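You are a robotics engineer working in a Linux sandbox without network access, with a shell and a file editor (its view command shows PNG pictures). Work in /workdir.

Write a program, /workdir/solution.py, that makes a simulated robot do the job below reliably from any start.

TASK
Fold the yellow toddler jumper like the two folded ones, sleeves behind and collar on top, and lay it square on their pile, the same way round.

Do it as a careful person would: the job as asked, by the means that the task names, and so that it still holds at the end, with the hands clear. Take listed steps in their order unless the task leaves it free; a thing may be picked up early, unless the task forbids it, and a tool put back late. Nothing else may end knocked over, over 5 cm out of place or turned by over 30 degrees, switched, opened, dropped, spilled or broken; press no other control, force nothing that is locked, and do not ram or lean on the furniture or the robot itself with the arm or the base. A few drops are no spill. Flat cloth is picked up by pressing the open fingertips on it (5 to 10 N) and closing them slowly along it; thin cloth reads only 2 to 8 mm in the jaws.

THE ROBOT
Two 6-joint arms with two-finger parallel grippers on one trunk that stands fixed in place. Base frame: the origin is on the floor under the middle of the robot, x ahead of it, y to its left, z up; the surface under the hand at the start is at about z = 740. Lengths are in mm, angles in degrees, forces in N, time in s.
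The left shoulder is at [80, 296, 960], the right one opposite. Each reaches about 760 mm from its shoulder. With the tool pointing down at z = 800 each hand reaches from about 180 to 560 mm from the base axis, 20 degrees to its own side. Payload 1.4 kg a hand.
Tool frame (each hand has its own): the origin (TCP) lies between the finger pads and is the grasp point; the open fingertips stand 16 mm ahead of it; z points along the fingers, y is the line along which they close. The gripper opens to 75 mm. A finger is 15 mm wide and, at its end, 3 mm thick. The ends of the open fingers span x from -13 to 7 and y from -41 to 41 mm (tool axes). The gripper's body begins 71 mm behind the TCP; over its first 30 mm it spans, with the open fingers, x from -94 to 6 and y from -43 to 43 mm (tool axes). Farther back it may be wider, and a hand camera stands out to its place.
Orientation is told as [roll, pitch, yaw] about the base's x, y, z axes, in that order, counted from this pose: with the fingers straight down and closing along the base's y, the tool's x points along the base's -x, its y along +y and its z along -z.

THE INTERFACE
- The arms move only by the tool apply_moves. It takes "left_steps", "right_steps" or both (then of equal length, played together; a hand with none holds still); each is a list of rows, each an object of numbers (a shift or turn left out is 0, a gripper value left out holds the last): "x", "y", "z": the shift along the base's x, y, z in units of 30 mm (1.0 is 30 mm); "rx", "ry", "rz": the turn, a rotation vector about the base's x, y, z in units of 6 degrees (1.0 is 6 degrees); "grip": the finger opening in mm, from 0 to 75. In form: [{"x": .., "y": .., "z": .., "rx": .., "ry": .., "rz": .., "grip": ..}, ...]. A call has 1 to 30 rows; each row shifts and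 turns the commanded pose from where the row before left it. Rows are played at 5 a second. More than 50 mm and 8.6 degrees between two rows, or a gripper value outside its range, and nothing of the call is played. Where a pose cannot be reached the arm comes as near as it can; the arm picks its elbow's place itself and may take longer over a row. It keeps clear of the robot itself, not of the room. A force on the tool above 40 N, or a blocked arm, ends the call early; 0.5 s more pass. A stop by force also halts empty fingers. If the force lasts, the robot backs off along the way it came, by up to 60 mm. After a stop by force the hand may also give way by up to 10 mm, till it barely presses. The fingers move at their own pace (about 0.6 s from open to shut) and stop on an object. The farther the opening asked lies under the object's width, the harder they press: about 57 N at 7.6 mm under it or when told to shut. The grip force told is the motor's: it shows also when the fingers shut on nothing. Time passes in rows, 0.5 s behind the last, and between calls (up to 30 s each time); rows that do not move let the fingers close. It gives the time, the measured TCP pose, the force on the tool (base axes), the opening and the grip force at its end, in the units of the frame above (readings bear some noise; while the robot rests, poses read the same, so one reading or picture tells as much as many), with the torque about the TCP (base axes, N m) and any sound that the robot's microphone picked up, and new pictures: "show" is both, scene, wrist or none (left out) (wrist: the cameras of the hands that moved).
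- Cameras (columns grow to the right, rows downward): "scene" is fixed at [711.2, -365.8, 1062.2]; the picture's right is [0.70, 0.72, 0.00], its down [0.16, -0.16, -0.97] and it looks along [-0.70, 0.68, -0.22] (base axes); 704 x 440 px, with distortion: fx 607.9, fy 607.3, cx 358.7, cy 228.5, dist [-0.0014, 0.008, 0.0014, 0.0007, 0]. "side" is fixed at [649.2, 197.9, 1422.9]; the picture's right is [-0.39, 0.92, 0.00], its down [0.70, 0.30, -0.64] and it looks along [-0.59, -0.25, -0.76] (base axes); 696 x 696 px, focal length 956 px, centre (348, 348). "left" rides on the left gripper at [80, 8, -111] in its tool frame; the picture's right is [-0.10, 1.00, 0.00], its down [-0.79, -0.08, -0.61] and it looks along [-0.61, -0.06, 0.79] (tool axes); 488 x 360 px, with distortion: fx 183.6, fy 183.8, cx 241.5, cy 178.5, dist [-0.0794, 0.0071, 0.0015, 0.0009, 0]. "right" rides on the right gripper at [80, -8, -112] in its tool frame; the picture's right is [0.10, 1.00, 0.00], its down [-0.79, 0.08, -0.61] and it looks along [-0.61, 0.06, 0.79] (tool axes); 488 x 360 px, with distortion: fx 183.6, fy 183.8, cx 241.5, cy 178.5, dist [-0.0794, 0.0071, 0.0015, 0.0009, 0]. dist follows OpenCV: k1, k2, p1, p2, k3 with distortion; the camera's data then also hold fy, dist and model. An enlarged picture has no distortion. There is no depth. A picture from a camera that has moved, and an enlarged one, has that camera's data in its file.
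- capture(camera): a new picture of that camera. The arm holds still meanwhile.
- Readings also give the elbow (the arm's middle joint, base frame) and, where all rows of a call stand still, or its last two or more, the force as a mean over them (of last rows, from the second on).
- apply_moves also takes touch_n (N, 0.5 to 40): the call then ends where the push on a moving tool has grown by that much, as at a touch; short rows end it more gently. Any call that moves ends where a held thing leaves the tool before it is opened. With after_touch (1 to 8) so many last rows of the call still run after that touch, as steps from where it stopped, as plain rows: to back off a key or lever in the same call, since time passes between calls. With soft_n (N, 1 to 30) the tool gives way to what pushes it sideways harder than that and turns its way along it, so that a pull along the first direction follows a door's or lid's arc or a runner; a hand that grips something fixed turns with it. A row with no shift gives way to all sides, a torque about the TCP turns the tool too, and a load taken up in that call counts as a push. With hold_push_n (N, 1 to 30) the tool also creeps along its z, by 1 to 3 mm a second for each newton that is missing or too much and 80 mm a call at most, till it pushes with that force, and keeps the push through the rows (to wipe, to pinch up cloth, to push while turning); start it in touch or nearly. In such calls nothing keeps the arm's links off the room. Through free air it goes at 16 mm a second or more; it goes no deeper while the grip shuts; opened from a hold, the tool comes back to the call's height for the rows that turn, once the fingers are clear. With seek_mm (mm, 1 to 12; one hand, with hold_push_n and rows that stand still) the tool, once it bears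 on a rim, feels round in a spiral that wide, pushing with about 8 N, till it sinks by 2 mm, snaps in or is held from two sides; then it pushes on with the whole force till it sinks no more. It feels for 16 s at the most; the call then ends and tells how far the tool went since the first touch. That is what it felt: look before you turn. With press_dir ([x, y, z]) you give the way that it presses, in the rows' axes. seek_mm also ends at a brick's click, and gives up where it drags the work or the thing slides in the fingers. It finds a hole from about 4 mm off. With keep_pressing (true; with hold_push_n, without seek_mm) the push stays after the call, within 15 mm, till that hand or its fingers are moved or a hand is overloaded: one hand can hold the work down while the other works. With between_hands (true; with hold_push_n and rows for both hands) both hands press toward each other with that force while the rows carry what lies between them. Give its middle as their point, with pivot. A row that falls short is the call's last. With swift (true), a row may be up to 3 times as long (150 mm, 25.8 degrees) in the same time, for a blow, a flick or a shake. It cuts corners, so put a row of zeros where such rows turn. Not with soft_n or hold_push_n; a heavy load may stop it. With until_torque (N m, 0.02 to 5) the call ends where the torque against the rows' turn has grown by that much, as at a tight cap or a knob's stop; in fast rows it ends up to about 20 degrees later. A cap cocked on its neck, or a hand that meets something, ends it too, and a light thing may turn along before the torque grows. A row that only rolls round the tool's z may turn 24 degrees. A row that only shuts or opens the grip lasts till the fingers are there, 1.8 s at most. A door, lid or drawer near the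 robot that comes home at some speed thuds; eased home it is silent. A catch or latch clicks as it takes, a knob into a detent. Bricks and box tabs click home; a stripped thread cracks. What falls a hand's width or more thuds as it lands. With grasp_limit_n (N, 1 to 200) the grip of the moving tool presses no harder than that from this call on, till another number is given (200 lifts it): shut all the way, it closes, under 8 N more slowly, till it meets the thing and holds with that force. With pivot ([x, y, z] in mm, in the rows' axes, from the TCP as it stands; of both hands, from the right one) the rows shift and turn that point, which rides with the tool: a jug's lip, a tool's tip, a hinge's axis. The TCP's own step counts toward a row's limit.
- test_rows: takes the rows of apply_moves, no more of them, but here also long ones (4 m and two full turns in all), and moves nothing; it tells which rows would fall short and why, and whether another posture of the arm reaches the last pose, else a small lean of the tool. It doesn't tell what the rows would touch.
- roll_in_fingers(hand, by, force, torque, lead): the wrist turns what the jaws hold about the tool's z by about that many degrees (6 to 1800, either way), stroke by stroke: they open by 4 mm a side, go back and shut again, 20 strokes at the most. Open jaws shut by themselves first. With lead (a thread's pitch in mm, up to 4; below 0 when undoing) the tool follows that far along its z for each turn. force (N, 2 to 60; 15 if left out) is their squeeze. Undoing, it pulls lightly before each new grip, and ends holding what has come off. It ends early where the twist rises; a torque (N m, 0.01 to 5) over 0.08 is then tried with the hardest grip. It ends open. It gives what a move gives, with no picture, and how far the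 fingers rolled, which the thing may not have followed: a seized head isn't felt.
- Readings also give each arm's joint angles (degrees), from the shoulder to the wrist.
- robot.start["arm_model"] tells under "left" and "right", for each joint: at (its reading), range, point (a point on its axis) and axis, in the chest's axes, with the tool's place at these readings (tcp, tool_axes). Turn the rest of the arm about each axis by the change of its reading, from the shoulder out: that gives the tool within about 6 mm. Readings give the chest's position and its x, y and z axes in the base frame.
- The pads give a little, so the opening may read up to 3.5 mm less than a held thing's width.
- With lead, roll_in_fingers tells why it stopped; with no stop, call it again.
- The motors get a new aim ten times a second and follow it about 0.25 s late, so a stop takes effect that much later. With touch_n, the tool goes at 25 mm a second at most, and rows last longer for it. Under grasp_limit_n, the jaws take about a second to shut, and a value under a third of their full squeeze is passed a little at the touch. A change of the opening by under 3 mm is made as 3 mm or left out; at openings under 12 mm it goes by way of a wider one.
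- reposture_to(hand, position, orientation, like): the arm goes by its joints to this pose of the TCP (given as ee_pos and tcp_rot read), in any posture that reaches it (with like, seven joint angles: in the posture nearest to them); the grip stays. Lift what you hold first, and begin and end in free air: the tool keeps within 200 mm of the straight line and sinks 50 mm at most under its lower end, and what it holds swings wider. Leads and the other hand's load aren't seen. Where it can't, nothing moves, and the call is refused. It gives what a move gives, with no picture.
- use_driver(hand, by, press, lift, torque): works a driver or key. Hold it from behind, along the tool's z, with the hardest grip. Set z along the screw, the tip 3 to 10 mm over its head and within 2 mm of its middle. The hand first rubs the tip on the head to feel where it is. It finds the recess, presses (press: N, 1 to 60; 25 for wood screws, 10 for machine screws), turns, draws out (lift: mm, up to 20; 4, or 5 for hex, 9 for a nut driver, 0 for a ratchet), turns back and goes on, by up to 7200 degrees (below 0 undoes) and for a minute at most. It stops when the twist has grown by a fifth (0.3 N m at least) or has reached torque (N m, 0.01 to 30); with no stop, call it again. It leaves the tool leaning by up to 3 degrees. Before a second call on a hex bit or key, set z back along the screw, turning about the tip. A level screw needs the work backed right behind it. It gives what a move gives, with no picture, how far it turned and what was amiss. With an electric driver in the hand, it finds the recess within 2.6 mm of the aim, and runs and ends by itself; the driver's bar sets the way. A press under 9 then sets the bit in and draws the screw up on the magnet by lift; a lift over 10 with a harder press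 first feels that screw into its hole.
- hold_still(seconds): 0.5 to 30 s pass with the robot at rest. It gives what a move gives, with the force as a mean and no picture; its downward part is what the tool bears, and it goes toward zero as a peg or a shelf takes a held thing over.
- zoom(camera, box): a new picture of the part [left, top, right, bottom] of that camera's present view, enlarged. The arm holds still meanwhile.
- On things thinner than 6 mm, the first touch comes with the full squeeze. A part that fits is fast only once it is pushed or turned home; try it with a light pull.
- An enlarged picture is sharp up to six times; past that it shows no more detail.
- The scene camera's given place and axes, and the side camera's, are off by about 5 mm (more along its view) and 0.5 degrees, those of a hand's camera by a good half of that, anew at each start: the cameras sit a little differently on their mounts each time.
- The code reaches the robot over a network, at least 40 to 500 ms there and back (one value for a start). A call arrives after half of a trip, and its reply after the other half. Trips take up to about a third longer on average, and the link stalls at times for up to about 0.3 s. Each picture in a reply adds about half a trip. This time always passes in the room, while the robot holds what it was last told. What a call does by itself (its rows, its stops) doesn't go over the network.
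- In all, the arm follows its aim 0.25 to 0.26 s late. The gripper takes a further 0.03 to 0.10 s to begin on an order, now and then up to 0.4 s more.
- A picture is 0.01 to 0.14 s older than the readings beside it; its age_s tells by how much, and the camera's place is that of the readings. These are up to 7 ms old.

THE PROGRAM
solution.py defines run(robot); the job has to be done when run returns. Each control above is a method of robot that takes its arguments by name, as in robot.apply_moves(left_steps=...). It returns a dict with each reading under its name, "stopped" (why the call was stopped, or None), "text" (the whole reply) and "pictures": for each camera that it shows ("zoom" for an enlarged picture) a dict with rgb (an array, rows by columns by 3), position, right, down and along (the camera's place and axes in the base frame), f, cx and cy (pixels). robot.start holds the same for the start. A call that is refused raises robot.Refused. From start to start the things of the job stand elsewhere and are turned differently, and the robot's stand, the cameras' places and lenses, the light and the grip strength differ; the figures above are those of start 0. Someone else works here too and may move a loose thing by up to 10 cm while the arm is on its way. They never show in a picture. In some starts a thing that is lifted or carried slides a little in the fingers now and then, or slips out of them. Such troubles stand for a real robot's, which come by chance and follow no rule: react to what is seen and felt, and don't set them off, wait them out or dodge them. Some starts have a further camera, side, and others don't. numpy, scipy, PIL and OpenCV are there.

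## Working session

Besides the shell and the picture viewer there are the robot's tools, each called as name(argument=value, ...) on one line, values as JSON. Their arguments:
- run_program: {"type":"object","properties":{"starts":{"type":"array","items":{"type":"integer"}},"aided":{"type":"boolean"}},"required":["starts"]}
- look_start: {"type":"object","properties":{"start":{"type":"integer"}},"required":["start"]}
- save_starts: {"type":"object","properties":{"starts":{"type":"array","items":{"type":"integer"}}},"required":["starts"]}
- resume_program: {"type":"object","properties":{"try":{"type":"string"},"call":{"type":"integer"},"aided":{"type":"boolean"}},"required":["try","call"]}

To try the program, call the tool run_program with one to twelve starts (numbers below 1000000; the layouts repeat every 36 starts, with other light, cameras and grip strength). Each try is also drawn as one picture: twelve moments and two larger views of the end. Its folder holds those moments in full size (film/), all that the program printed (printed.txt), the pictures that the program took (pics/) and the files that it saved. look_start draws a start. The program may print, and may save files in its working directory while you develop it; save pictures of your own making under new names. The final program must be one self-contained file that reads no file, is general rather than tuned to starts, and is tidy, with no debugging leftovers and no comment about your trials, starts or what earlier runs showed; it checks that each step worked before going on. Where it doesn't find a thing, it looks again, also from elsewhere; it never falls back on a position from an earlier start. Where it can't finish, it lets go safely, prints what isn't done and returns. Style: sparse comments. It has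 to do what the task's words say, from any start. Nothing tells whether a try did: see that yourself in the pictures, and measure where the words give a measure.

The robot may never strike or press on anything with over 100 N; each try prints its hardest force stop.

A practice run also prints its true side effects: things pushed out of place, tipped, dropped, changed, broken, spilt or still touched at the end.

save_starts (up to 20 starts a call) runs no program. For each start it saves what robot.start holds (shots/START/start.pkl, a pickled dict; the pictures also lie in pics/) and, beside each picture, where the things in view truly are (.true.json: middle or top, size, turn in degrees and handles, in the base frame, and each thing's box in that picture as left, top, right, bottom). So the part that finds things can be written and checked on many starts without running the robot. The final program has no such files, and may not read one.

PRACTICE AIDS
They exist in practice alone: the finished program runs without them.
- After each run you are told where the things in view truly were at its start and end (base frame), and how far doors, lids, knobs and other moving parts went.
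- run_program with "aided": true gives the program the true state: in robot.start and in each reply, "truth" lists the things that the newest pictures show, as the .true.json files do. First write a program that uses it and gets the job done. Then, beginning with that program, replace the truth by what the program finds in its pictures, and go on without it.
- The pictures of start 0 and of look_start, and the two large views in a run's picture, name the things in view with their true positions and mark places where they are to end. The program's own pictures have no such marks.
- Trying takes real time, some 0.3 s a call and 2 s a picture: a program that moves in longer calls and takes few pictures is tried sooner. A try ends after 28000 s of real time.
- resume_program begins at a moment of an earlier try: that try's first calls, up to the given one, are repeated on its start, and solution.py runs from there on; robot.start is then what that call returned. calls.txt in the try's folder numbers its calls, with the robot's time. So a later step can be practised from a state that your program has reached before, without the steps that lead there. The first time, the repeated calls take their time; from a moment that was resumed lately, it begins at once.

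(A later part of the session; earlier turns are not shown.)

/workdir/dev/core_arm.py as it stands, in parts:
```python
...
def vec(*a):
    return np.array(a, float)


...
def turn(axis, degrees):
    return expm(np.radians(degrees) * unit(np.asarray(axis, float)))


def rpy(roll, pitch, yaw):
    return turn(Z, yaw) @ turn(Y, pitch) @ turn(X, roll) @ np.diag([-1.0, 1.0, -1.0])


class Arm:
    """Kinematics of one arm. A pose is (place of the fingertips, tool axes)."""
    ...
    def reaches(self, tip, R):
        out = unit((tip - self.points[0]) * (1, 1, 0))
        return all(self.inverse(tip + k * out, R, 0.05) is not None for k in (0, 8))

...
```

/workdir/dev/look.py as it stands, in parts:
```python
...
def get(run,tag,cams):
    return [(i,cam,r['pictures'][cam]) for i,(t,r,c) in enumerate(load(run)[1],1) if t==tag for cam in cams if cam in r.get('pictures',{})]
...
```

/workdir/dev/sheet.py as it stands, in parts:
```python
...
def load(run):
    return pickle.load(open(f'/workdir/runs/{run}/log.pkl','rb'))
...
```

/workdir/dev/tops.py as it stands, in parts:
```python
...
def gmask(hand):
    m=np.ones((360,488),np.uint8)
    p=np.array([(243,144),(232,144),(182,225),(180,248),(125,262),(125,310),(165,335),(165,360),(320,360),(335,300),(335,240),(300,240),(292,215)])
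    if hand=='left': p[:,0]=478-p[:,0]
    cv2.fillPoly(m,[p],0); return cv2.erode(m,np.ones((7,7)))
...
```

```bash
cd /workdir/dev; cat tops.py; echo -----; cat look.py; echo ------; cat calib3.py; echo -----; cat dry.py; echo ----; cat calib2.py | head -60
```

```text
import sys
from sheet import *
def gmask(hand):
    m=np.ones((360,488),np.uint8)
    p=np.array([(243,144),(232,144),(182,225),(180,248),(125,262),(125,310),(165,335),(165,360),(320,360),(335,300),(335,240),(300,240),(292,215)])
    if hand=='left': p[:,0]=478-p[:,0]
    cv2.fillPoly(m,[p],0); return cv2.erode(m,np.ones((7,7)))
def mosaic(views,z,xr,yr,s):
    xs=np.arange(xr[1],xr[0],-s); ys=np.arange(yr[1],yr[0],-s)
    X,Y=np.meshgrid(xs,ys,indexing='ij'); P=np.stack([X,Y,np.full_like(X,z)],-1)
    best=np.zeros(X.shape); out=np.zeros(X.shape+(3,),np.uint8)
    for h,pic in views:
        o=ortho(dict(pic,rgb=np.dstack([bright(pic['rgb'],150),gmask(h)*255])),z,xr,yr,s)
        w=(o[...,3]>250)/np.linalg.norm(P-pic['position'],axis=-1)
        k=w>best; out[k]=o[...,:3][k]; best=np.maximum(best,w)
    return out
def top(run,tag,z=748,xr=(170,680),yr=(-230,230),s=1.0,hands=('left','right'),nth=None):
    v=[(h,r['pictures'][h]) for t,r,c in load(run)[1] if t==tag for h in hands if h in r.get('pictures',{})]
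    if nth is not None: v=v[nth]
    if not v: return None
    return label(grid(mosaic(v,z,xr,yr,s),xr,yr,s,100),run[9:]+' '+tag)
if __name__=='__main__':
    n,starts,tags=sys.argv[1],sys.argv[2].split(','),sys.argv[3].split(',')
    w=int(sys.argv[4]) if len(sys.argv)>4 else 230; s=float(sys.argv[5]) if len(sys.argv)>5 else 1.0
    yc=int(sys.argv[6]) if len(sys.argv)>6 else 0
    ims=[top(f'{n}_start{st}',t,z=765 if t=='halved' else 748,yr=(yc-w,yc+w),s=s) for t in tags for st in starts]
    tile([i for i in ims if i is not None],1980)
-----
import sys
from sheet import *
def get(run,tag,cams):
    return [(i,cam,r['pictures'][cam]) for i,(t,r,c) in enumerate(load(run)[1],1) if t==tag for cam in cams if cam in r.get('pictures',{})]
if __name__=='__main__':
    n,starts,tags,cams,H=sys.argv[1],sys.argv[2].split(','),sys.argv[3].split(','),sys.argv[4].split(','),int(sys.argv[5])
    ims=[]
    for s in starts:
        log=load(f'{n}_start{s}')[1]
        for i,(t,r,c) in enumerate(log,1):
            if t in tags:
                for cam in cams:
                    if cam in r.get('pictures',{}):
                        a=bright(r['pictures'][cam]['rgb'],150)
                        if cam in('left','right'): a=a[::-1,::-1]
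                        ims.append(label(fit(a,H),f'{s} #{i} {t} {cam[:2]}'))
    tile(ims,int(sys.argv[6]) if len(sys.argv)>6 else 1960)
------
import pickle, numpy as np, cv2, sys
from scipy.spatial import cKDTree
from core_arm import *
np.set_printoptions(precision=2,suppress=True,linewidth=170)
views,sdf=pickle.load(open('views.pkl','rb'))
st=pickle.load(open('../shots/8/start.pkl','rb'))
arms={h:Arm(st['arm_model'][h],vec(0,0,960)) for h in SIDE}
key=np.array([(596,0),(597,25),(602,50),(590,64),(573,130),(548,165),(488,247),(429,302),(345,383),(311,352),(341,295),(435,151),(352,150),(263,135),(226,131),(225,0)],float)
T=[key[0]]
for a,b in zip(key,key[1:]):
    n=int(np.ceil(np.linalg.norm(b-a)/40)); T+=[a+(b-a)*k/n for k in range(1,n+1)]
T=np.array(T); T[0,1]=T[-1,1]=0
def levers(A,q):
    tip,R,pts,ax=A.forward(q); w=tip+R@A.wrist
    m=[(0.9,(pts[1]+pts[2])/2,1),(1.1,(pts[2]+pts[3])/2,2),(0.4,(pts[3]+w)/2,3),(0.35,w+30*R[:,2],4),(0.55,w+85*R[:,2]+5*R[:,0],5)]
    return np.array([sum(ax[j]@np.cross(c-pts[j],-9.81*mm*Z) for mm,c,k in m if k>=j) for j in range(6)])/1000
S=sorted({v['s'] for v in views})
NG=int(sys.argv[1]) if len(sys.argv)>1 else 0
G=12; N=G+len(S)*24+2*len(T)
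def design(v):
    A=arms[v['h']]; tip,R,pts,ax=A.forward(v['q']); tau=levers(A,v['q'])
    J=np.vstack([np.cross(ax,v['p']-pts).T*np.pi/180,ax.T])
    D=np.zeros((6,N)); D[:,:6]=J*tau; D[:,6:12]=J*np.tanh(tau/0.05)
    o=G+S.index(v['s'])*24+(12 if v['h']=='right' else 0)
    D[:,o:o+6]=J; D[:3,o+6:o+9]=R; D[3:,o+9:o+12]=R; v['tau']=tau; v['J']=J
    return D
for v in views: v['D']=design(v)
prior=np.r_[[2]*12,np.tile(np.r_[[0.7]*6,[2]*3,[0.35]*3],2*len(S)),[1e3]*(2*len(T))]
th=np.zeros(N); oT=N-2*len(T)
SV=np.r_[[0.5]*3,[0.15]*3]
for v in views: v['e']=np.zeros(6)
for it in range(11):
    TT=T+th[oT:].reshape(-1,2); u=np.linspace(0,1,21)[:-1]
    seg=np.repeat(np.arange(len(T)-1),20); uu=np.tile(u,len(T)-1); dense=TT[seg]*(1-uu[:,None])+TT[seg+1]*uu[:,None]
    tg=np.diff(TT,axis=0); nr=np.c_[tg[:,1],-tg[:,0]]/np.linalg.norm(tg,axis=1)[:,None]; tree=cKDTree(dense)
    H=np.diag(1/prior**2); g=th/prior**2; rs=[]; keep=[]
    H[oT:,oT:]+=np.eye(2*len(T))*0.05
    tn=np.gradient(T,axis=0); tn/=np.linalg.norm(tn,axis=1)[:,None]
    for j in range(len(T)):
        B=np.outer(tn[j],tn[j])/9; sl=slice(oT+2*j,oT+2*j+2); H[sl,sl]+=B; g[sl]+=B@th[sl]
    for v in views:
        d=v['D']@th+v['e']; p=v['p']+d[:3]; R=expm(np.radians(d[3:]))@v['R']
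        r=v['rays']@R.T; ok=r[:,2]<-0.2; r=r[ok]; t=(742-p[2])/r[:,2]; w3=t[:,None]*r; q=(p+w3)[:,:2]
        sg=np.sign(q[:,1]); qq=q*np.c_[np.ones(len(q)),sg]; _,k=tree.query(qq); n=nr[seg[k]]; e=((qq-dense[k])*n).sum(1)
        n3=np.c_[n[:,0],n[:,1]*sg,np.zeros(len(n))]; n3[:,2]=-(n3[:,:2]*r[:,:2]).sum(1)/r[:,2]
        Jc=np.c_[n3,np.cross(w3,n3)*np.pi/180]
        sig=np.hypot(0.35*t/183*np.linalg.norm(n3,axis=1),1.2*n3[:,2]); w=1/(sig**2*8)/(1+(e/(sig*max(1.5,12/(it+1)**1.5)))**2)
        JT=np.zeros((len(e),2*len(T))); ii=np.arange(len(e))
        for a in (0,1): JT[ii,2*seg[k]+a]=-n[:,a]*(1-uu[k]); JT[ii,2*seg[k]+2+a]=-n[:,a]*uu[k]
        Jf=Jc@v['D']; Jf[:,oT:]=JT
        Hee=Jc.T@(w[:,None]*Jc)+np.diag(1/SV**2); Hef=Jc.T@(w[:,None]*Jf); ge=Jc.T@(w*e)+v['e']/SV**2
        K=np.linalg.solve(Hee,np.c_[Hef,ge])
        H+=Jf.T@(w[:,None]*Jf)-Hef.T@K[:,:-1]; g+=Jf.T@(w*e)-Hef.T@K[:,-1]; keep.append(K); rs.append(np.median(np.abs(e)))
    for idx,val,sd in ((2*int(np.argmax([T[0,0],T[-1,0]]))*(len(T)-1),596.5,0.5),):
        H[oT+idx,oT+idx]+=1/sd**2; g[oT+idx]+=(TT.ravel()[idx]-val)/sd**2
    for idx in (1,2*len(T)-1): H[oT+idx,oT+idx]+=100; g[oT+idx]+=100*TT.ravel()[idx]
    dth=-np.linalg.solve(H,g); th+=dth
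    for v,K in zip(views,keep): v['e']=v['e']-K[:,-1]-K[:,:-1]@dth
    print(it,np.median(rs).round(2),np.percentile(rs,90).round(2),np.std([v['e'] for v in views],0))
sd=np.sqrt(np.diag(np.linalg.inv(H)))
print('flex',th[:6],sd[:6]);print('play',th[6:12],sd[6:12]); print('tau',np.mean([v['tau'] for v in views[::2]],0),np.std([v['tau'] for v in views[::2]],0))
print(th[G:oT].reshape(-1,12))
print((T+th[oT:].reshape(-1,2)).round(0).astype(int).tolist())
pickle.dump((T+th[oT:].reshape(-1,2),th,views),open('cal3.pkl','wb'))
-----
import sys, pickle, os, numpy as np
os.chdir('/tmp')
src=open(os.environ.get('SRC','/workdir/solution.py')).read()
class Fake:
    def __init__(s,st): s.start=st
    def apply_moves(s,**k): return dict(s.start)
    def capture(s,**k): return dict(s.start)
    zoom=capture
for i in map(int,sys.argv[1:]):
    g={}; exec(src,g)
    try: g['run'](Fake(pickle.load(open(f'/workdir/shots/{i}/start.pkl','rb'))))
    except RuntimeError as e: print(i,e)
----
from calib_an import *
from scipy import ndimage as ndi
def finger_mask(hand,shape):
    m=np.zeros(shape,np.uint8)
    polys=[[(190,144),(199,150),(200,360),(80,360),(90,235),(120,205),(160,175)],[(286,152),(278,160),(276,360),(380,360),(370,235),(330,195),(300,165)]]
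    for p in polys:
        p=np.array(p)
        if hand=='left': p[:,0]=478-p[:,0]
        cv2.fillPoly(m,[p],1)
    m[232:,90:380]=1
    return m
def edge_rays(pic,hand):
    rgb=pic['rgb']; y=yellowness(rgb)
    m=(y>0.3).astype(np.uint8)
    n,lab,stt,_=cv2.connectedComponentsWithStats(m); m=np.isin(lab,[i for i in range(1,n) if stt[i,4]>300])
    m=ndi.binary_fill_holes(m).astype(np.uint8)
    a=cv2.GaussianBlur(rgb.astype(np.float32),(0,0),0.7)
    lin=0.6*a[...,0]+0.4*a[...,1]-a[...,2]
    lum=a.mean(2); ref=np.median(lum[:200][m[:200]==0])
    bad=cv2.dilate(finger_mask(hand,m.shape)|((a[...,2]<0.45*ref)&(cv2.dilate(m,np.ones((7,7)))==0)).astype(np.uint8),np.ones((9,9)))
    bad[:3]=1;bad[-3:]=1;bad[:,:3]=1;bad[:,-3:]=1
    pts=np.vstack([c[:,0] for c in cv2.findContours(m,cv2.RETR_EXTERNAL,cv2.CHAIN_APPROX_NONE)[0]])[::2]
    pts=pts[bad[pts[:,1],pts[:,0]]==0].astype(float)
    sm=cv2.GaussianBlur(m.astype(np.float32),(0,0),2); gy,gx=np.gradient(sm)
    i=pts.astype(int); nrm=-np.c_[gx[i[:,1],i[:,0]],gy[i[:,1],i[:,0]]]; nrm/=np.linalg.norm(nrm,axis=1)[:,None]+1e-9
    t=np.linspace(-4,4,17); S=pts[:,None]+t[None,:,None]*nrm[:,None]
    prof=ndi.map_coordinates(lin,[S[...,1],S[...,0]],order=1,mode='nearest')
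    hi=prof[:,:2].mean(1);lo=prof[:,-2:].mean(1)
    f=np.clip((prof-lo[:,None])/(hi-lo+1e-6)[:,None],0,1); off=np.trapezoid(f,t,axis=1)-4
    pts=pts+off[:,None]*nrm
    K=np.array([[pic['f'],0,pic['cx']],[0,pic['fy'],pic['cy']],[0,0,1]])
    u=cv2.undistortPointsIter(pts[:,None],K,pic['dist'],None,None,(3,30,1e-6))[:,0]
    return np.c_[u,np.ones(len(u))]
def cam(pic):
    u,_,v=np.linalg.svd(np.c_[pic['right'],pic['down'],pic['along']]); return pic['position'].astype(float),u@v
def ground(p,R,rays,z=743):
    d=rays@R.T; t=(z-p[2])/d[:,2]; return p[:2]+t[:,None]*d[:,:2],t
if __name__=='__main__':
    views=[]
    for s in [8,44,80,116,152,188]:
        st,log=load(f'009_start{s}')
        for k,r in enumerate([st]+[l[1] for l in log[:12]]):
            for h in ('left','right'):
                pic=r['pictures'][h]; p,R=cam(pic)
                views.append(dict(s=s,h=h,k=k,p=p,R=R,rays=edge_rays(pic,h),q=np.radians(np.array(r[h+'_joint angles'])[IDX]),tcp=np.array(r[h+'_ee_pos']),Rt=rpy(*r[h+'_tcp_rot']),d=np.zeros(6),pic=pic))
    xr=(150,700);yr=(-450,450)
    def pose(v,d): return v['p']+d[:3],expm(np.radians(d[3:]))@v['R']
    for it in range(5):
        acc=0;cnt=0
        for v in views:
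            p,R=pose(v,v['d']); pic=dict(v['pic'],position=p,right=R[:,0],down=R[:,1],along=R[:,2])
            a=cv2.GaussianBlur(pic['rgb'].astype(np.float32),(0,0),0.7); y=yellowness(pic['rgb']); m=ndi.binary_fill_holes(y>0.3)
            ok=1-cv2.dilate(finger_mask(v['h'],m.shape),np.ones((7,7)))
            o=ortho(dict(pic,rgb=np.dstack([m*ok,ok]).astype(np.float32)),743,xr,yr) if it in(0,) else None
            if o is not None: acc=acc+o[...,0];cnt=cnt+o[...,1]
        if it==0:
            T=acc/np.maximum(cnt,1); T=(T+T[:,::-1])/2>0.5
            sdf=cv2.GaussianBlur((ndi.distance_transform_edt(~T)-ndi.distance_transform_edt(T)).astype(np.float32),(0,0),1)
        S=lambda g: ndi.map_coordinates(sdf,[xr[1]-g[:,0],yr[1]-g[:,1]],order=1,mode='nearest')
        num=np.zeros_like(sdf);den=np.zeros_like(sdf)
```

```bash
cd /workdir; ls runs | tail -30; ls runs/011_start8 runs/011_start8/pics | head -80; cat shots/0/pics/000_side.true.json | head -80
```

```text
009_start332
009_start368
009_start404
009_start44
009_start8
009_start80
010_start116
010_start152
010_start188
010_start224
010_start260
010_start296
010_start332
010_start368
010_start404
010_start44
010_start8
010_start80
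011_start116
011_start152
011_start188
011_start224
011_start260
011_start296
011_start332
011_start368
011_start404
011_start44
011_start8
011_start80
runs/011_start8:
calls.txt
film
film.png
log.pkl
log.txt
pics
printed.txt
solution.py

runs/011_start8/pics:
000_left.json
000_left.png
000_right.json
000_right.png
000_scene.json
000_scene.png
000_side.json
000_side.png
022_left.json
022_left.png
022_right.json
022_right.png
023_left.json
023_left.png
023_right.json
023_right.png
025_scene.json
025_scene.png
026_side.json
026_side.png
038_left.json
038_left.png
038_right.json
038_right.png
041_right.json
041_right.png
045_right.json
045_right.png
046_scene.json
046_scene.png
047_side.json
047_side.png
048_right.json
048_right.png
049_scene.json
049_scene.png
050_side.json
050_side.png
051_right.json
051_right.png
052_scene.json
052_scene.png
053_side.json
053_side.png
054_right.json
054_right.png
055_scene.json
055_scene.png
056_side.json
056_side.png
057_right.json
057_right.png
058_scene.json
058_scene.png
059_side.json
059_side.png
063_right.json
063_right.png
065_right.json
065_right.png
066_scene.json
066_scene.png
067_side.json
067_side.png
{"time_s": 0.0, "things": [{"name": "yellow toddler jumper", "centre": [359.0, 101.0, 742.0], "corners": [[257.0, -253.0, 742.0], [443.0, -146.0, 741.0], [444.0, 347.0, 741.0], [259.0, 455.0, 742.0]], "top_z": 750.0, "own_corners": [[259.0, 454.0, 746.0], [257.0, -252.0, 746.0], [500.0, -64.0, 741.0], [501.0, 265.0, 741.0]], "lies_open": 1.0, "neck": [542.0, 100.0, 742.0], "box": [12, 368, 611, 696]}, {"name": "folded toddler jumper", "centre": [302.0, -454.0, 778.0], "size": [184.0, 183.0, 26.0], "yaw": -89.0, "tilt": 0, "foot_top_z": [766.0, 791.0]}, {"name": "folded toddler jumper", "centre": [296.0, -447.0, 753.0], "size": [184.0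, 183.0, 26.0], "yaw": -91.0, "tilt": 0, "foot_top_z": [739.0, 767.0]}]}
```

View /workdir/start0/pics/000_side.png

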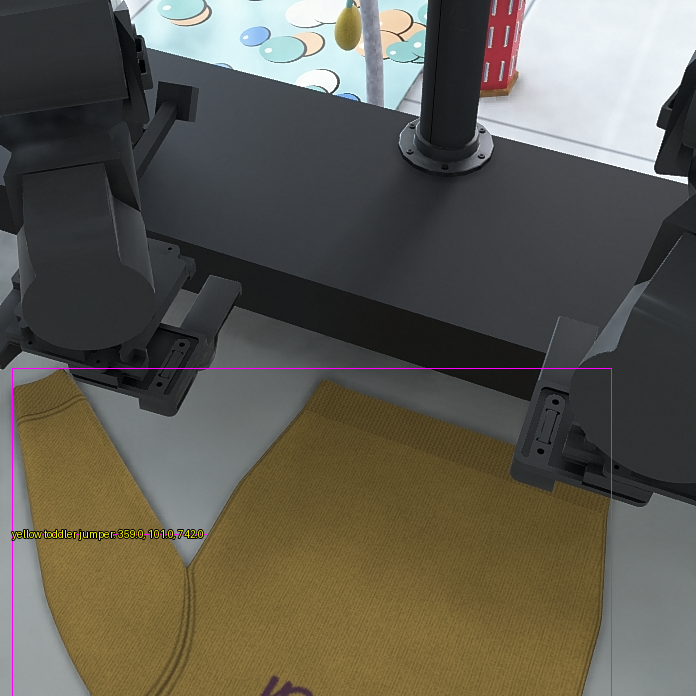

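View /workdir/start0/pics/000_scene.png

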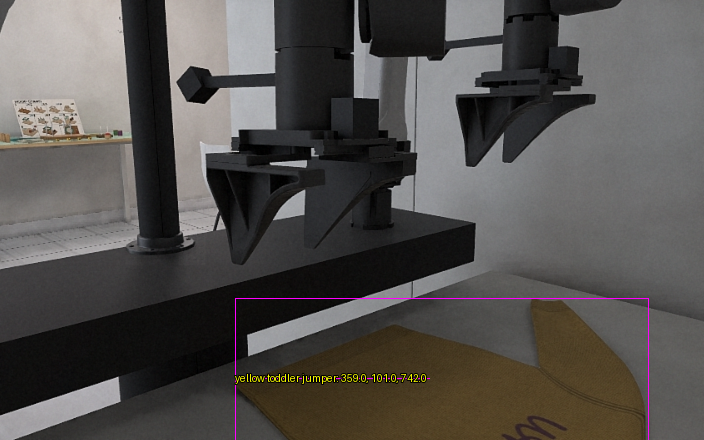

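```bash
cd /workdir/dev; cat sheet.py; python3 tops.py 010 260,296,332,368,404 flipped 330 1.0
```

```text
import sys, pickle, numpy as np, cv2
from vis import *
def sheet(run, cams=('scene','side','left','right','zoom'), sel=None, H=300, W=1900, name='a', tags=None):
    st,log=pickle.load(open(f'/workdir/runs/{run}/log.pkl','rb'))
    ims=[]
    for i,(tag,r,c) in enumerate(log,1):
        if sel and not sel(i): continue
        if tags and not any(t in tag for t in tags): continue
        for cam in cams:
            if cam in r.get('pictures',{}):
                a=bright(r['pictures'][cam]['rgb'],150)
                a=cv2.resize(a,(int(a.shape[1]*H/a.shape[0]),H),interpolation=cv2.INTER_AREA)
                cv2.putText(a,f'{i} {tag} {cam}',(3,14),0,0.5,(255,0,0),2); ims.append(a)
    tile(ims,W,name)
def tile(ims,W=1900,name='a'):
    H=max(a.shape[0] for a in ims)
    rows=[];x=W
    for a in ims:
        if x+a.shape[1]>W: rows.append(np.zeros((H,W,3),np.uint8)); x=0
        rows[-1][:a.shape[0],x:x+a.shape[1]]=a; x+=a.shape[1]+2
    save(name,np.vstack(rows))
if __name__=='__main__':
    import glob,os
    run=os.path.basename(sorted(glob.glob(f'/workdir/runs/{sys.argv[1]}*'))[-1])
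    cams=sys.argv[2].split(',') if len(sys.argv)>2 else ('scene','side','left','right','zoom')
    H=int(sys.argv[3]) if len(sys.argv)>3 else 290
    lo,hi=(int(sys.argv[4]),int(sys.argv[5])) if len(sys.argv)>5 else (0,9999)
    sheet(run,cams,H=H,sel=lambda i:lo<=i<=hi)
def load(run):
    return pickle.load(open(f'/workdir/runs/{run}/log.pkl','rb'))
def pics(run,tag,cam):
    return [r['pictures'][cam] for t,r,c in load(run)[1] if t==tag and cam in r.get('pictures',{})]
def fit(a,H): return cv2.resize(a,(int(a.shape[1]*H/a.shape[0]),H),interpolation=cv2.INTER_AREA)
def label(a,t):
    a=np.ascontiguousarray(a); cv2.putText(a,t,(3,a.shape[0]-6),0,0.5,(255,0,0),2); return a
```

View /workdir/v/a.png

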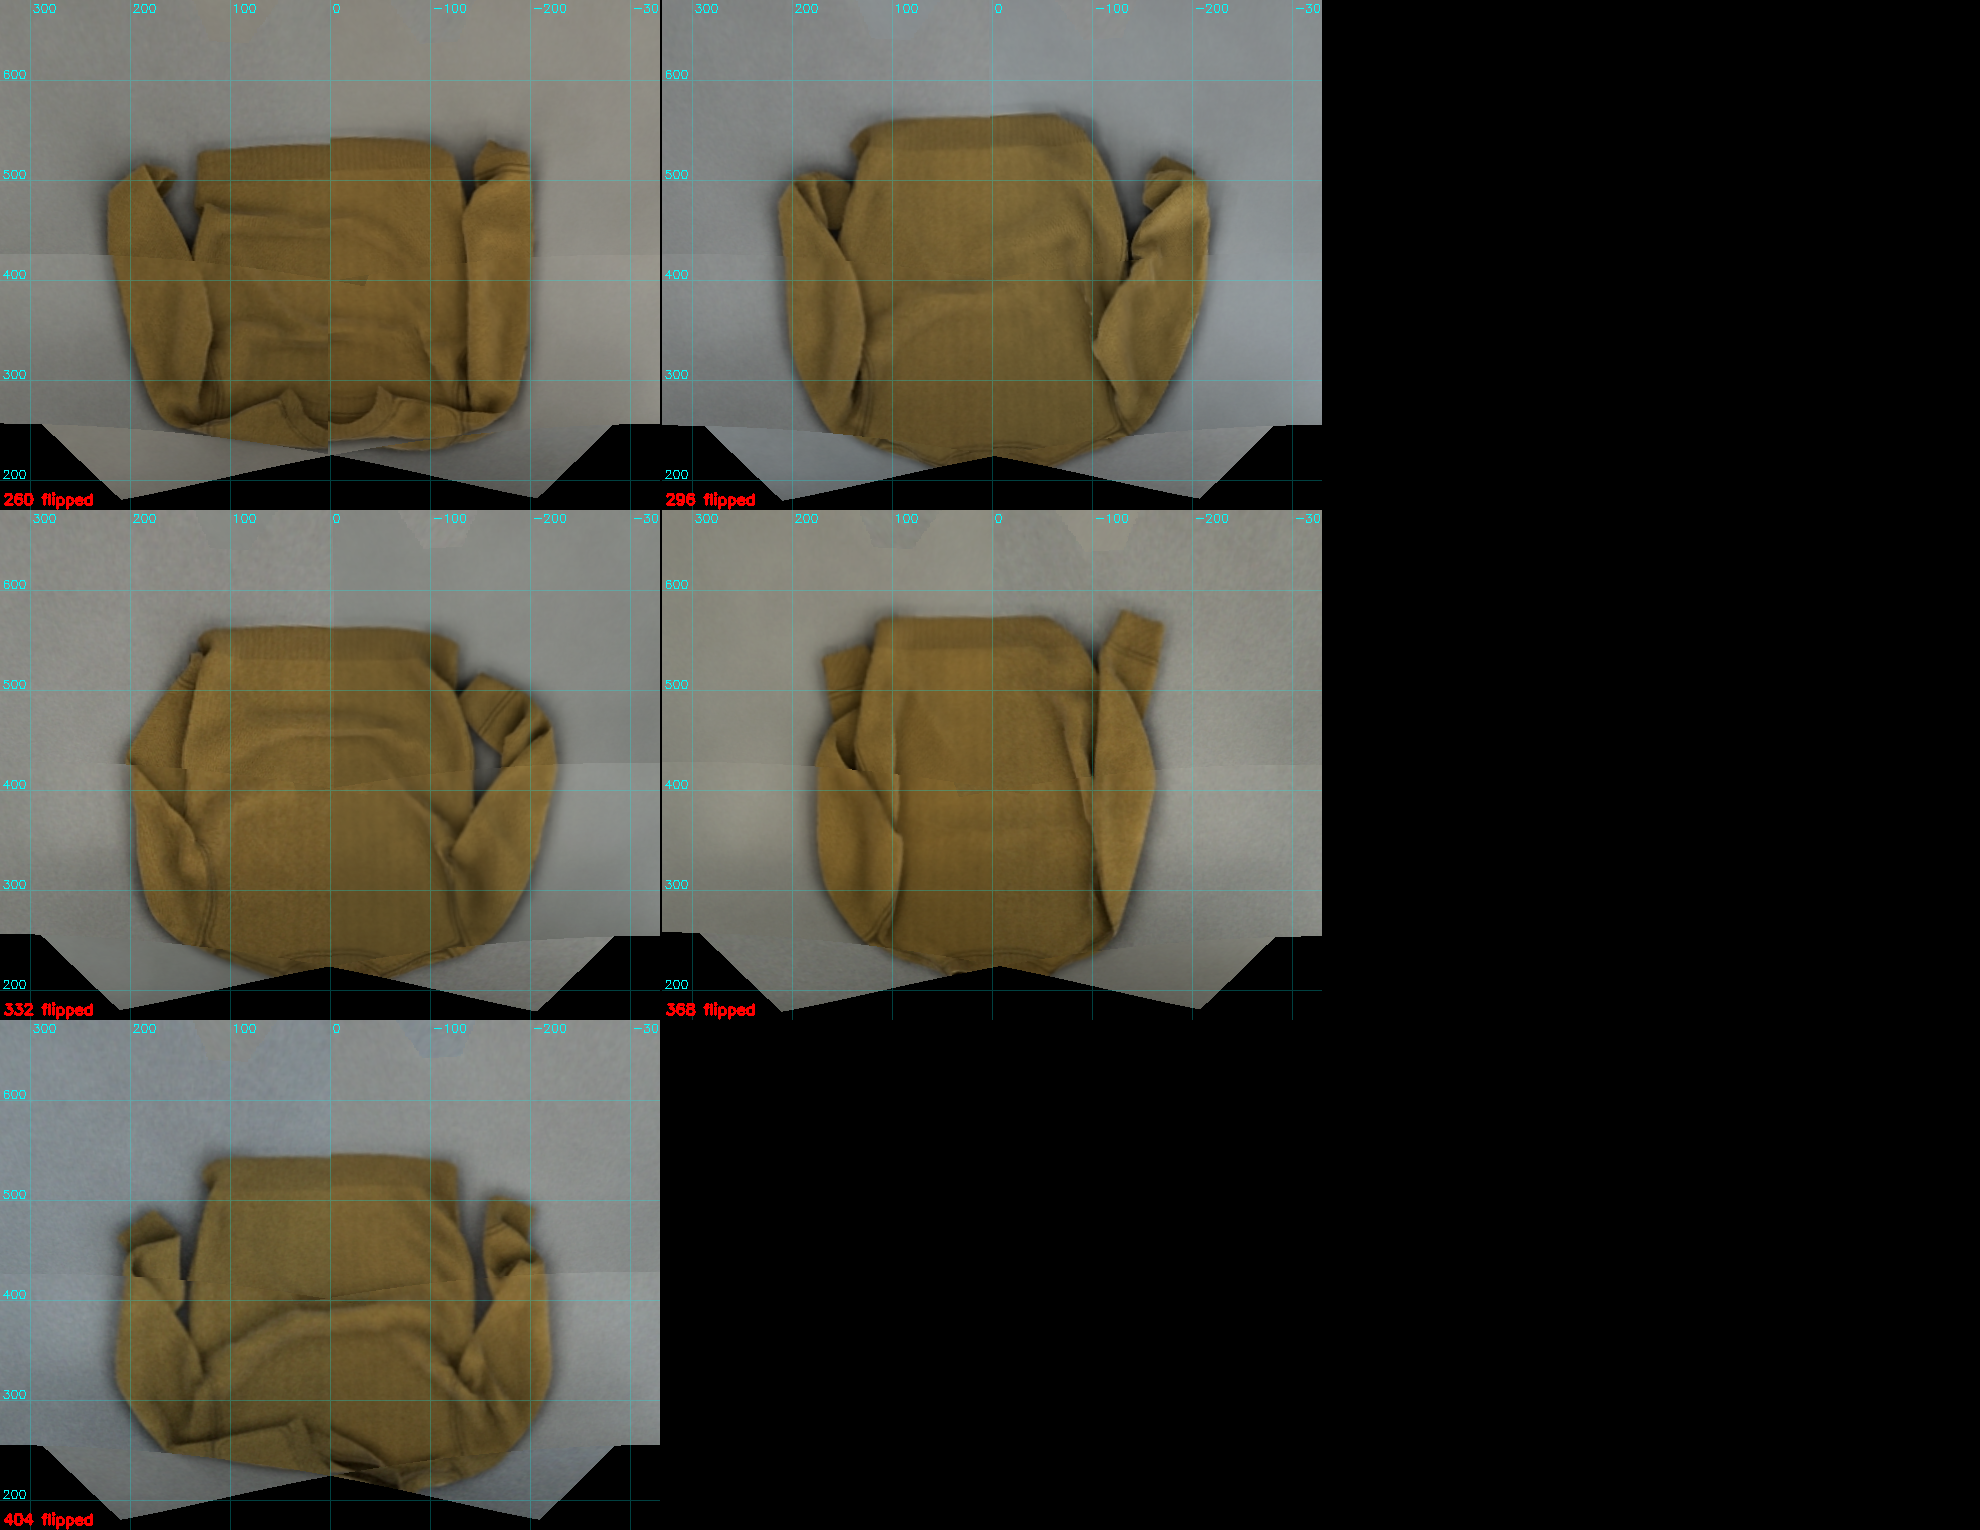

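```bash
cd /workdir/dev; cat > t4.py <<'E'
import json,pickle,numpy as np,glob
from core_arm import *
seen={}
for s in range(36):
    T={}
    for f in glob.glob(f'../shots/{s}/pics/*.true.json'):
        for t in json.load(open(f))['things']:
            if 'neck' in t: T['j']=t
            elif t['name'].startswith('folded') and t['centre'][2]>770: T['p']=t
    oc=np.array(T['j']['own_corners']); yaw=np.degrees(np.arctan2(-(oc[0,0]-oc[1,0]),oc[0,1]-oc[1,1]))
    st=pickle.load(open(f'../shots/{s}/start.pkl','rb'))
    print(s,T['j']['neck'],round(yaw,1),T['p']['centre'],T['p']['yaw'],st['chest position'],'side' in st['pictures'])
print(st['arm_model']['right']['range'])
A=Arm(st['arm_model']['right'],vec(0,0,960))
for y in (-15,-75,-135):
  for tilt in (20,10,0,-10,-20):
    best=[]
    for pitch in (-25,-35,-45):
        R=turn(Y,tilt)@rpy(0,pitch,90)
        best.append(max([x for x in range(300,700,5) if A.reaches(vec(x,y,775),R)],default=0))
    print(y,tilt,best)
E
python3 t4.py
```

```text
0 [542.0, 100.0, 742.0] -0.2 [302.0, -454.0, 778.0] -89.0 [0.0, 0.3, 960.0] True
1 [625.0, 1.0, 742.0] -3.4 [352.0, -554.0, 778.0] -89.0 [0.0, 0.0, 960.0] TrueTraceback (most recent call last):
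  File "/workdir/dev/t4.py", line 12, in <module>
    print(s,T['j']['neck'],round(yaw,1),T['p']['centre'],T['p']['yaw'],st['chest position'],'side' in st['pictures'])
                                        ~^^^^^
KeyError: 'p'
```

```bash
cd /workdir/dev; sed -i "s/T\['p'\]\['centre'\],T\['p'\]\['yaw'\]/T.get('p',{}).get('centre'),T.get('p',{}).get('yaw')/" t4.py; python3 t4.py
```

```text
0 [542.0, 100.0, 742.0] -0.2 [302.0, -454.0, 778.0] -89.0 [0.0, 0.3, 960.0] True
1 [625.0, 1.0, 742.0] -3.4 [352.0, -554.0, 778.0] -89.0 [0.0, 0.0, 960.0] True
2 [613.0, 75.0, 742.0] 2.7 None None [-0.1, 0.1, 960.0] True
3 [649.0, -48.0, 742.0] -0.4 [352.0, -604.0, 778.0] -89.0 [-0.0, 0.1, 960.1] True
4 [624.0, -4.0, 742.0] -1.6 None None [-0.0, 0.0, 960.0] True
5 [563.0, 58.0, 742.0] -3.2 [302.0, -504.0, 778.0] -89.0 [0.3, 0.0, 959.8] True
6 [646.0, -100.0, 742.0] -0.0 [402.0, -604.0, 778.0] -89.0 [0.0, -0.0, 960.0] True
7 [596.0, 50.0, 742.0] -0.0 None None [-0.1, 0.2, 960.0] True
8 [596.0, 0.0, 742.0] -0.0 [352.0, -504.0, 778.0] -89.0 [-0.1, -0.0, 960.0] True
9 [546.0, -100.0, 742.0] -0.0 [302.0, -604.0, 778.0] -89.0 [0.0, -0.1, 960.0] True
10 [646.0, -50.0, 742.0] -0.0 [402.0, -554.0, 778.0] -89.0 [-0.1, 0.0, 960.0] True
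11 [546.0, 50.0, 742.0] -0.0 [302.0, -454.0, 778.0] -89.0 [-0.0, 0.1, 960.0] True
12 [646.0, 50.0, 742.0] -0.0 None None [0.1, -0.0, 959.9] True
13 [596.0, -50.0, 742.0] -0.0 [352.0, -554.0, 778.0] -89.0 [-0.1, -0.1, 960.0] True
14 [546.0, -50.0, 742.0] -0.0 [302.0, -554.0, 778.0] -89.0 [-0.1, -0.1, 960.0] True
15 [646.0, -100.0, 742.0] -0.0 [402.0, -604.0, 778.0] -89.0 [-0.2, -0.1, 959.8] True
16 [596.0, 50.0, 742.0] -0.0 [352.0, -454.0, 778.0] -89.0 [0.0, 0.0, 959.9] True
17 [596.0, 0.0, 742.0] -0.0 [352.0, -504.0, 778.0] -89.0 [0.1, -0.0, 960.0] True
18 [546.0, -100.0, 742.0] -0.0 [302.0, -604.0, 778.0] -89.0 [-0.0, 0.1, 960.1] True
19 [646.0, -50.0, 742.0] -0.0 [402.0, -554.0, 778.0] -89.0 [0.0, -0.1, 959.9] True
20 [546.0, 50.0, 742.0] -0.0 [302.0, -454.0, 778.0] -89.0 [0.1, 0.1, 960.0] True
21 [646.0, 50.0, 742.0] -0.0 [402.0, -454.0, 778.0] -89.0 [0.1, -0.1, 959.8] True
22 [596.0, -50.0, 742.0] -0.0 [352.0, -554.0, 778.0] -89.0 [-0.0, 0.0, 959.9] True
23 [546.0, -50.0, 742.0] -0.0 [302.0, -554.0, 778.0] -89.0 [0.0, -0.1, 959.9] True
24 [596.0, 0.0, 742.0] -0.0 [352.0, -504.0, 778.0] -89.0 [-0.1, -0.1, 960.0] True
25 [546.0, -100.0, 742.0] -0.0 [302.0, -604.0, 778.0] -89.0 [0.0, -0.0, 960.0] True
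26 [646.0, -50.0, 742.0] -0.0 [402.0, -554.0, 778.0] -89.0 [0.0, -0.1, 960.0] True
27 [546.0, 50.0, 742.0] -0.0 [302.0, -454.0, 778.0] -89.0 [0.1, 0.1, 960.0] True
28 [646.0, 50.0, 742.0] -0.0 [402.0, -454.0, 778.0] -89.0 [0.1, 0.0, 960.0] True
29 [596.0, -50.0, 742.0] -0.0 [352.0, -554.0, 778.0] -89.0 [-0.1, 0.1, 959.9] True
30 [546.0, -50.0, 742.0] -0.0 None None [-0.0, -0.1, 960.0] True
31 [546.0, 50.0, 742.0] -0.0 [302.0, -454.0, 778.0] -89.0 [-0.0, 0.1, 959.8] True
32 [646.0, 50.0, 742.0] -0.0 [402.0, -454.0, 778.0] -89.0 [0.1, -0.1, 959.9] True
33 [596.0, -50.0, 742.0] -0.0 None None [-0.1, 0.0, 960.0] True
34 [546.0, -50.0, 742.0] -0.0 [302.0, -554.0, 778.0] -89.0 [0.2, -0.0, 960.0] True
35 [546.0, -50.0, 742.0] -0.0 [302.0, -554.0, 778.0] -89.0 [-0.2, 0.1, 960.0] True
[[-148.0, 173.0], [-88.0, 118.0], [0.0, 0.0], [2.0, 175.0], [-88.0, 88.0], [2.0, 178.0], [-118.0, 118.0]]
-15 20 [450, 475, 500]
-15 10 [495, 515, 535]
-15 0 [535, 560, 575]
-15 -10 [580, 600, 615]
-15 -20 [625, 640, 650]
-75 20 [470, 490, 510]
-75 10 [515, 530, 545]
-75 0 [560, 575, 585]
-75 -10 [605, 615, 625]
-75 -20 [645, 660, 665]
-135 20 [480, 495, 505]
-135 10 [530, 540, 550]
-135 0 [575, 585, 590]
-135 -10 [620, 625, 630]
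-135 -20 [660, 665, 670]
```

```bash
cd /workdir/dev; cat > t5.py <<'E'
from sheet import *
import tops
# exposure and colour constancy within a try
for s in (8,44,80,116):
    st,log=load(f'011_start{s}')
    for h in ('right',):
        out=[]
        for t,r,c in [('start',st,0)]+log:
            if h in r.get('pictures',{}):
                a=r['pictures'][h]['rgb'].astype(float)[tops.gmask(h)>0]
                ye=(0.6*a[:,0]+0.4*a[:,1]-a[:,2])/(0.6*a[:,0]+0.4*a[:,1]+a[:,2]+8)
                y=np.median(a[ye>0.35],0) if (ye>.35).sum()>100 else [0,0,0]
                tb=a[(ye<0.2)]; tb=tb[tb.sum(1)>np.percentile(tb.sum(1),30)]
                out.append(f"{t}:{np.median(tb,0).astype(int)}{np.array(y).astype(int)}")
        print(s,' '.join(out))
E
python3 t5.py; python3 look.py 011 8,44 sleeves,halved,above,end right 330
```

```text
8 start:[122 125 123][100  81  41] sleeves:[153 157 155][110  90  46] sleeves:[142 146 144][108  88  45] halved:[145 148 146][121  99  51] carry:[163 166 166][104  84  42] carry:[159 162 162][102  83  42] :[161 165 165][111  90  45] :[163 167 166][125 102  52] :[159 163 162][126 102  52] :[158 161 160][144 118  61] end:[148 151 149][130 106  55] end:[151 155 153][119  97  50]
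44 start:[121 124 115][96 79 37] sleeves:[124 128 119][87 71 33] sleeves:[134 138 129][100  82  39] halved:[122 125 116][99 81 40] carry:[149 153 144][98 81 38] carry:[153 157 148][105  86  42] :[141 145 137][97 80 38] :[146 150 142][116  95  47] :[146 150 142][128 105  52] :[165 170 161][147 121  61] end:[130 134 125][117  96  47] end:[124 127 118][100  82  39]
80 start:[125 121 113][98 76 36] sleeves:[135 131 122][94 72 34] sleeves:[136 132 124][100  77  37] halved:[129 125 117][104  81  40] carry:[129 125 118][99 77 38] carry:[127 123 116][102  80  39]
116 start:[106 104 101][84 66 32] sleeves:[126 125 121][84 66 32] sleeves:[118 117 113][82 64 31]
```

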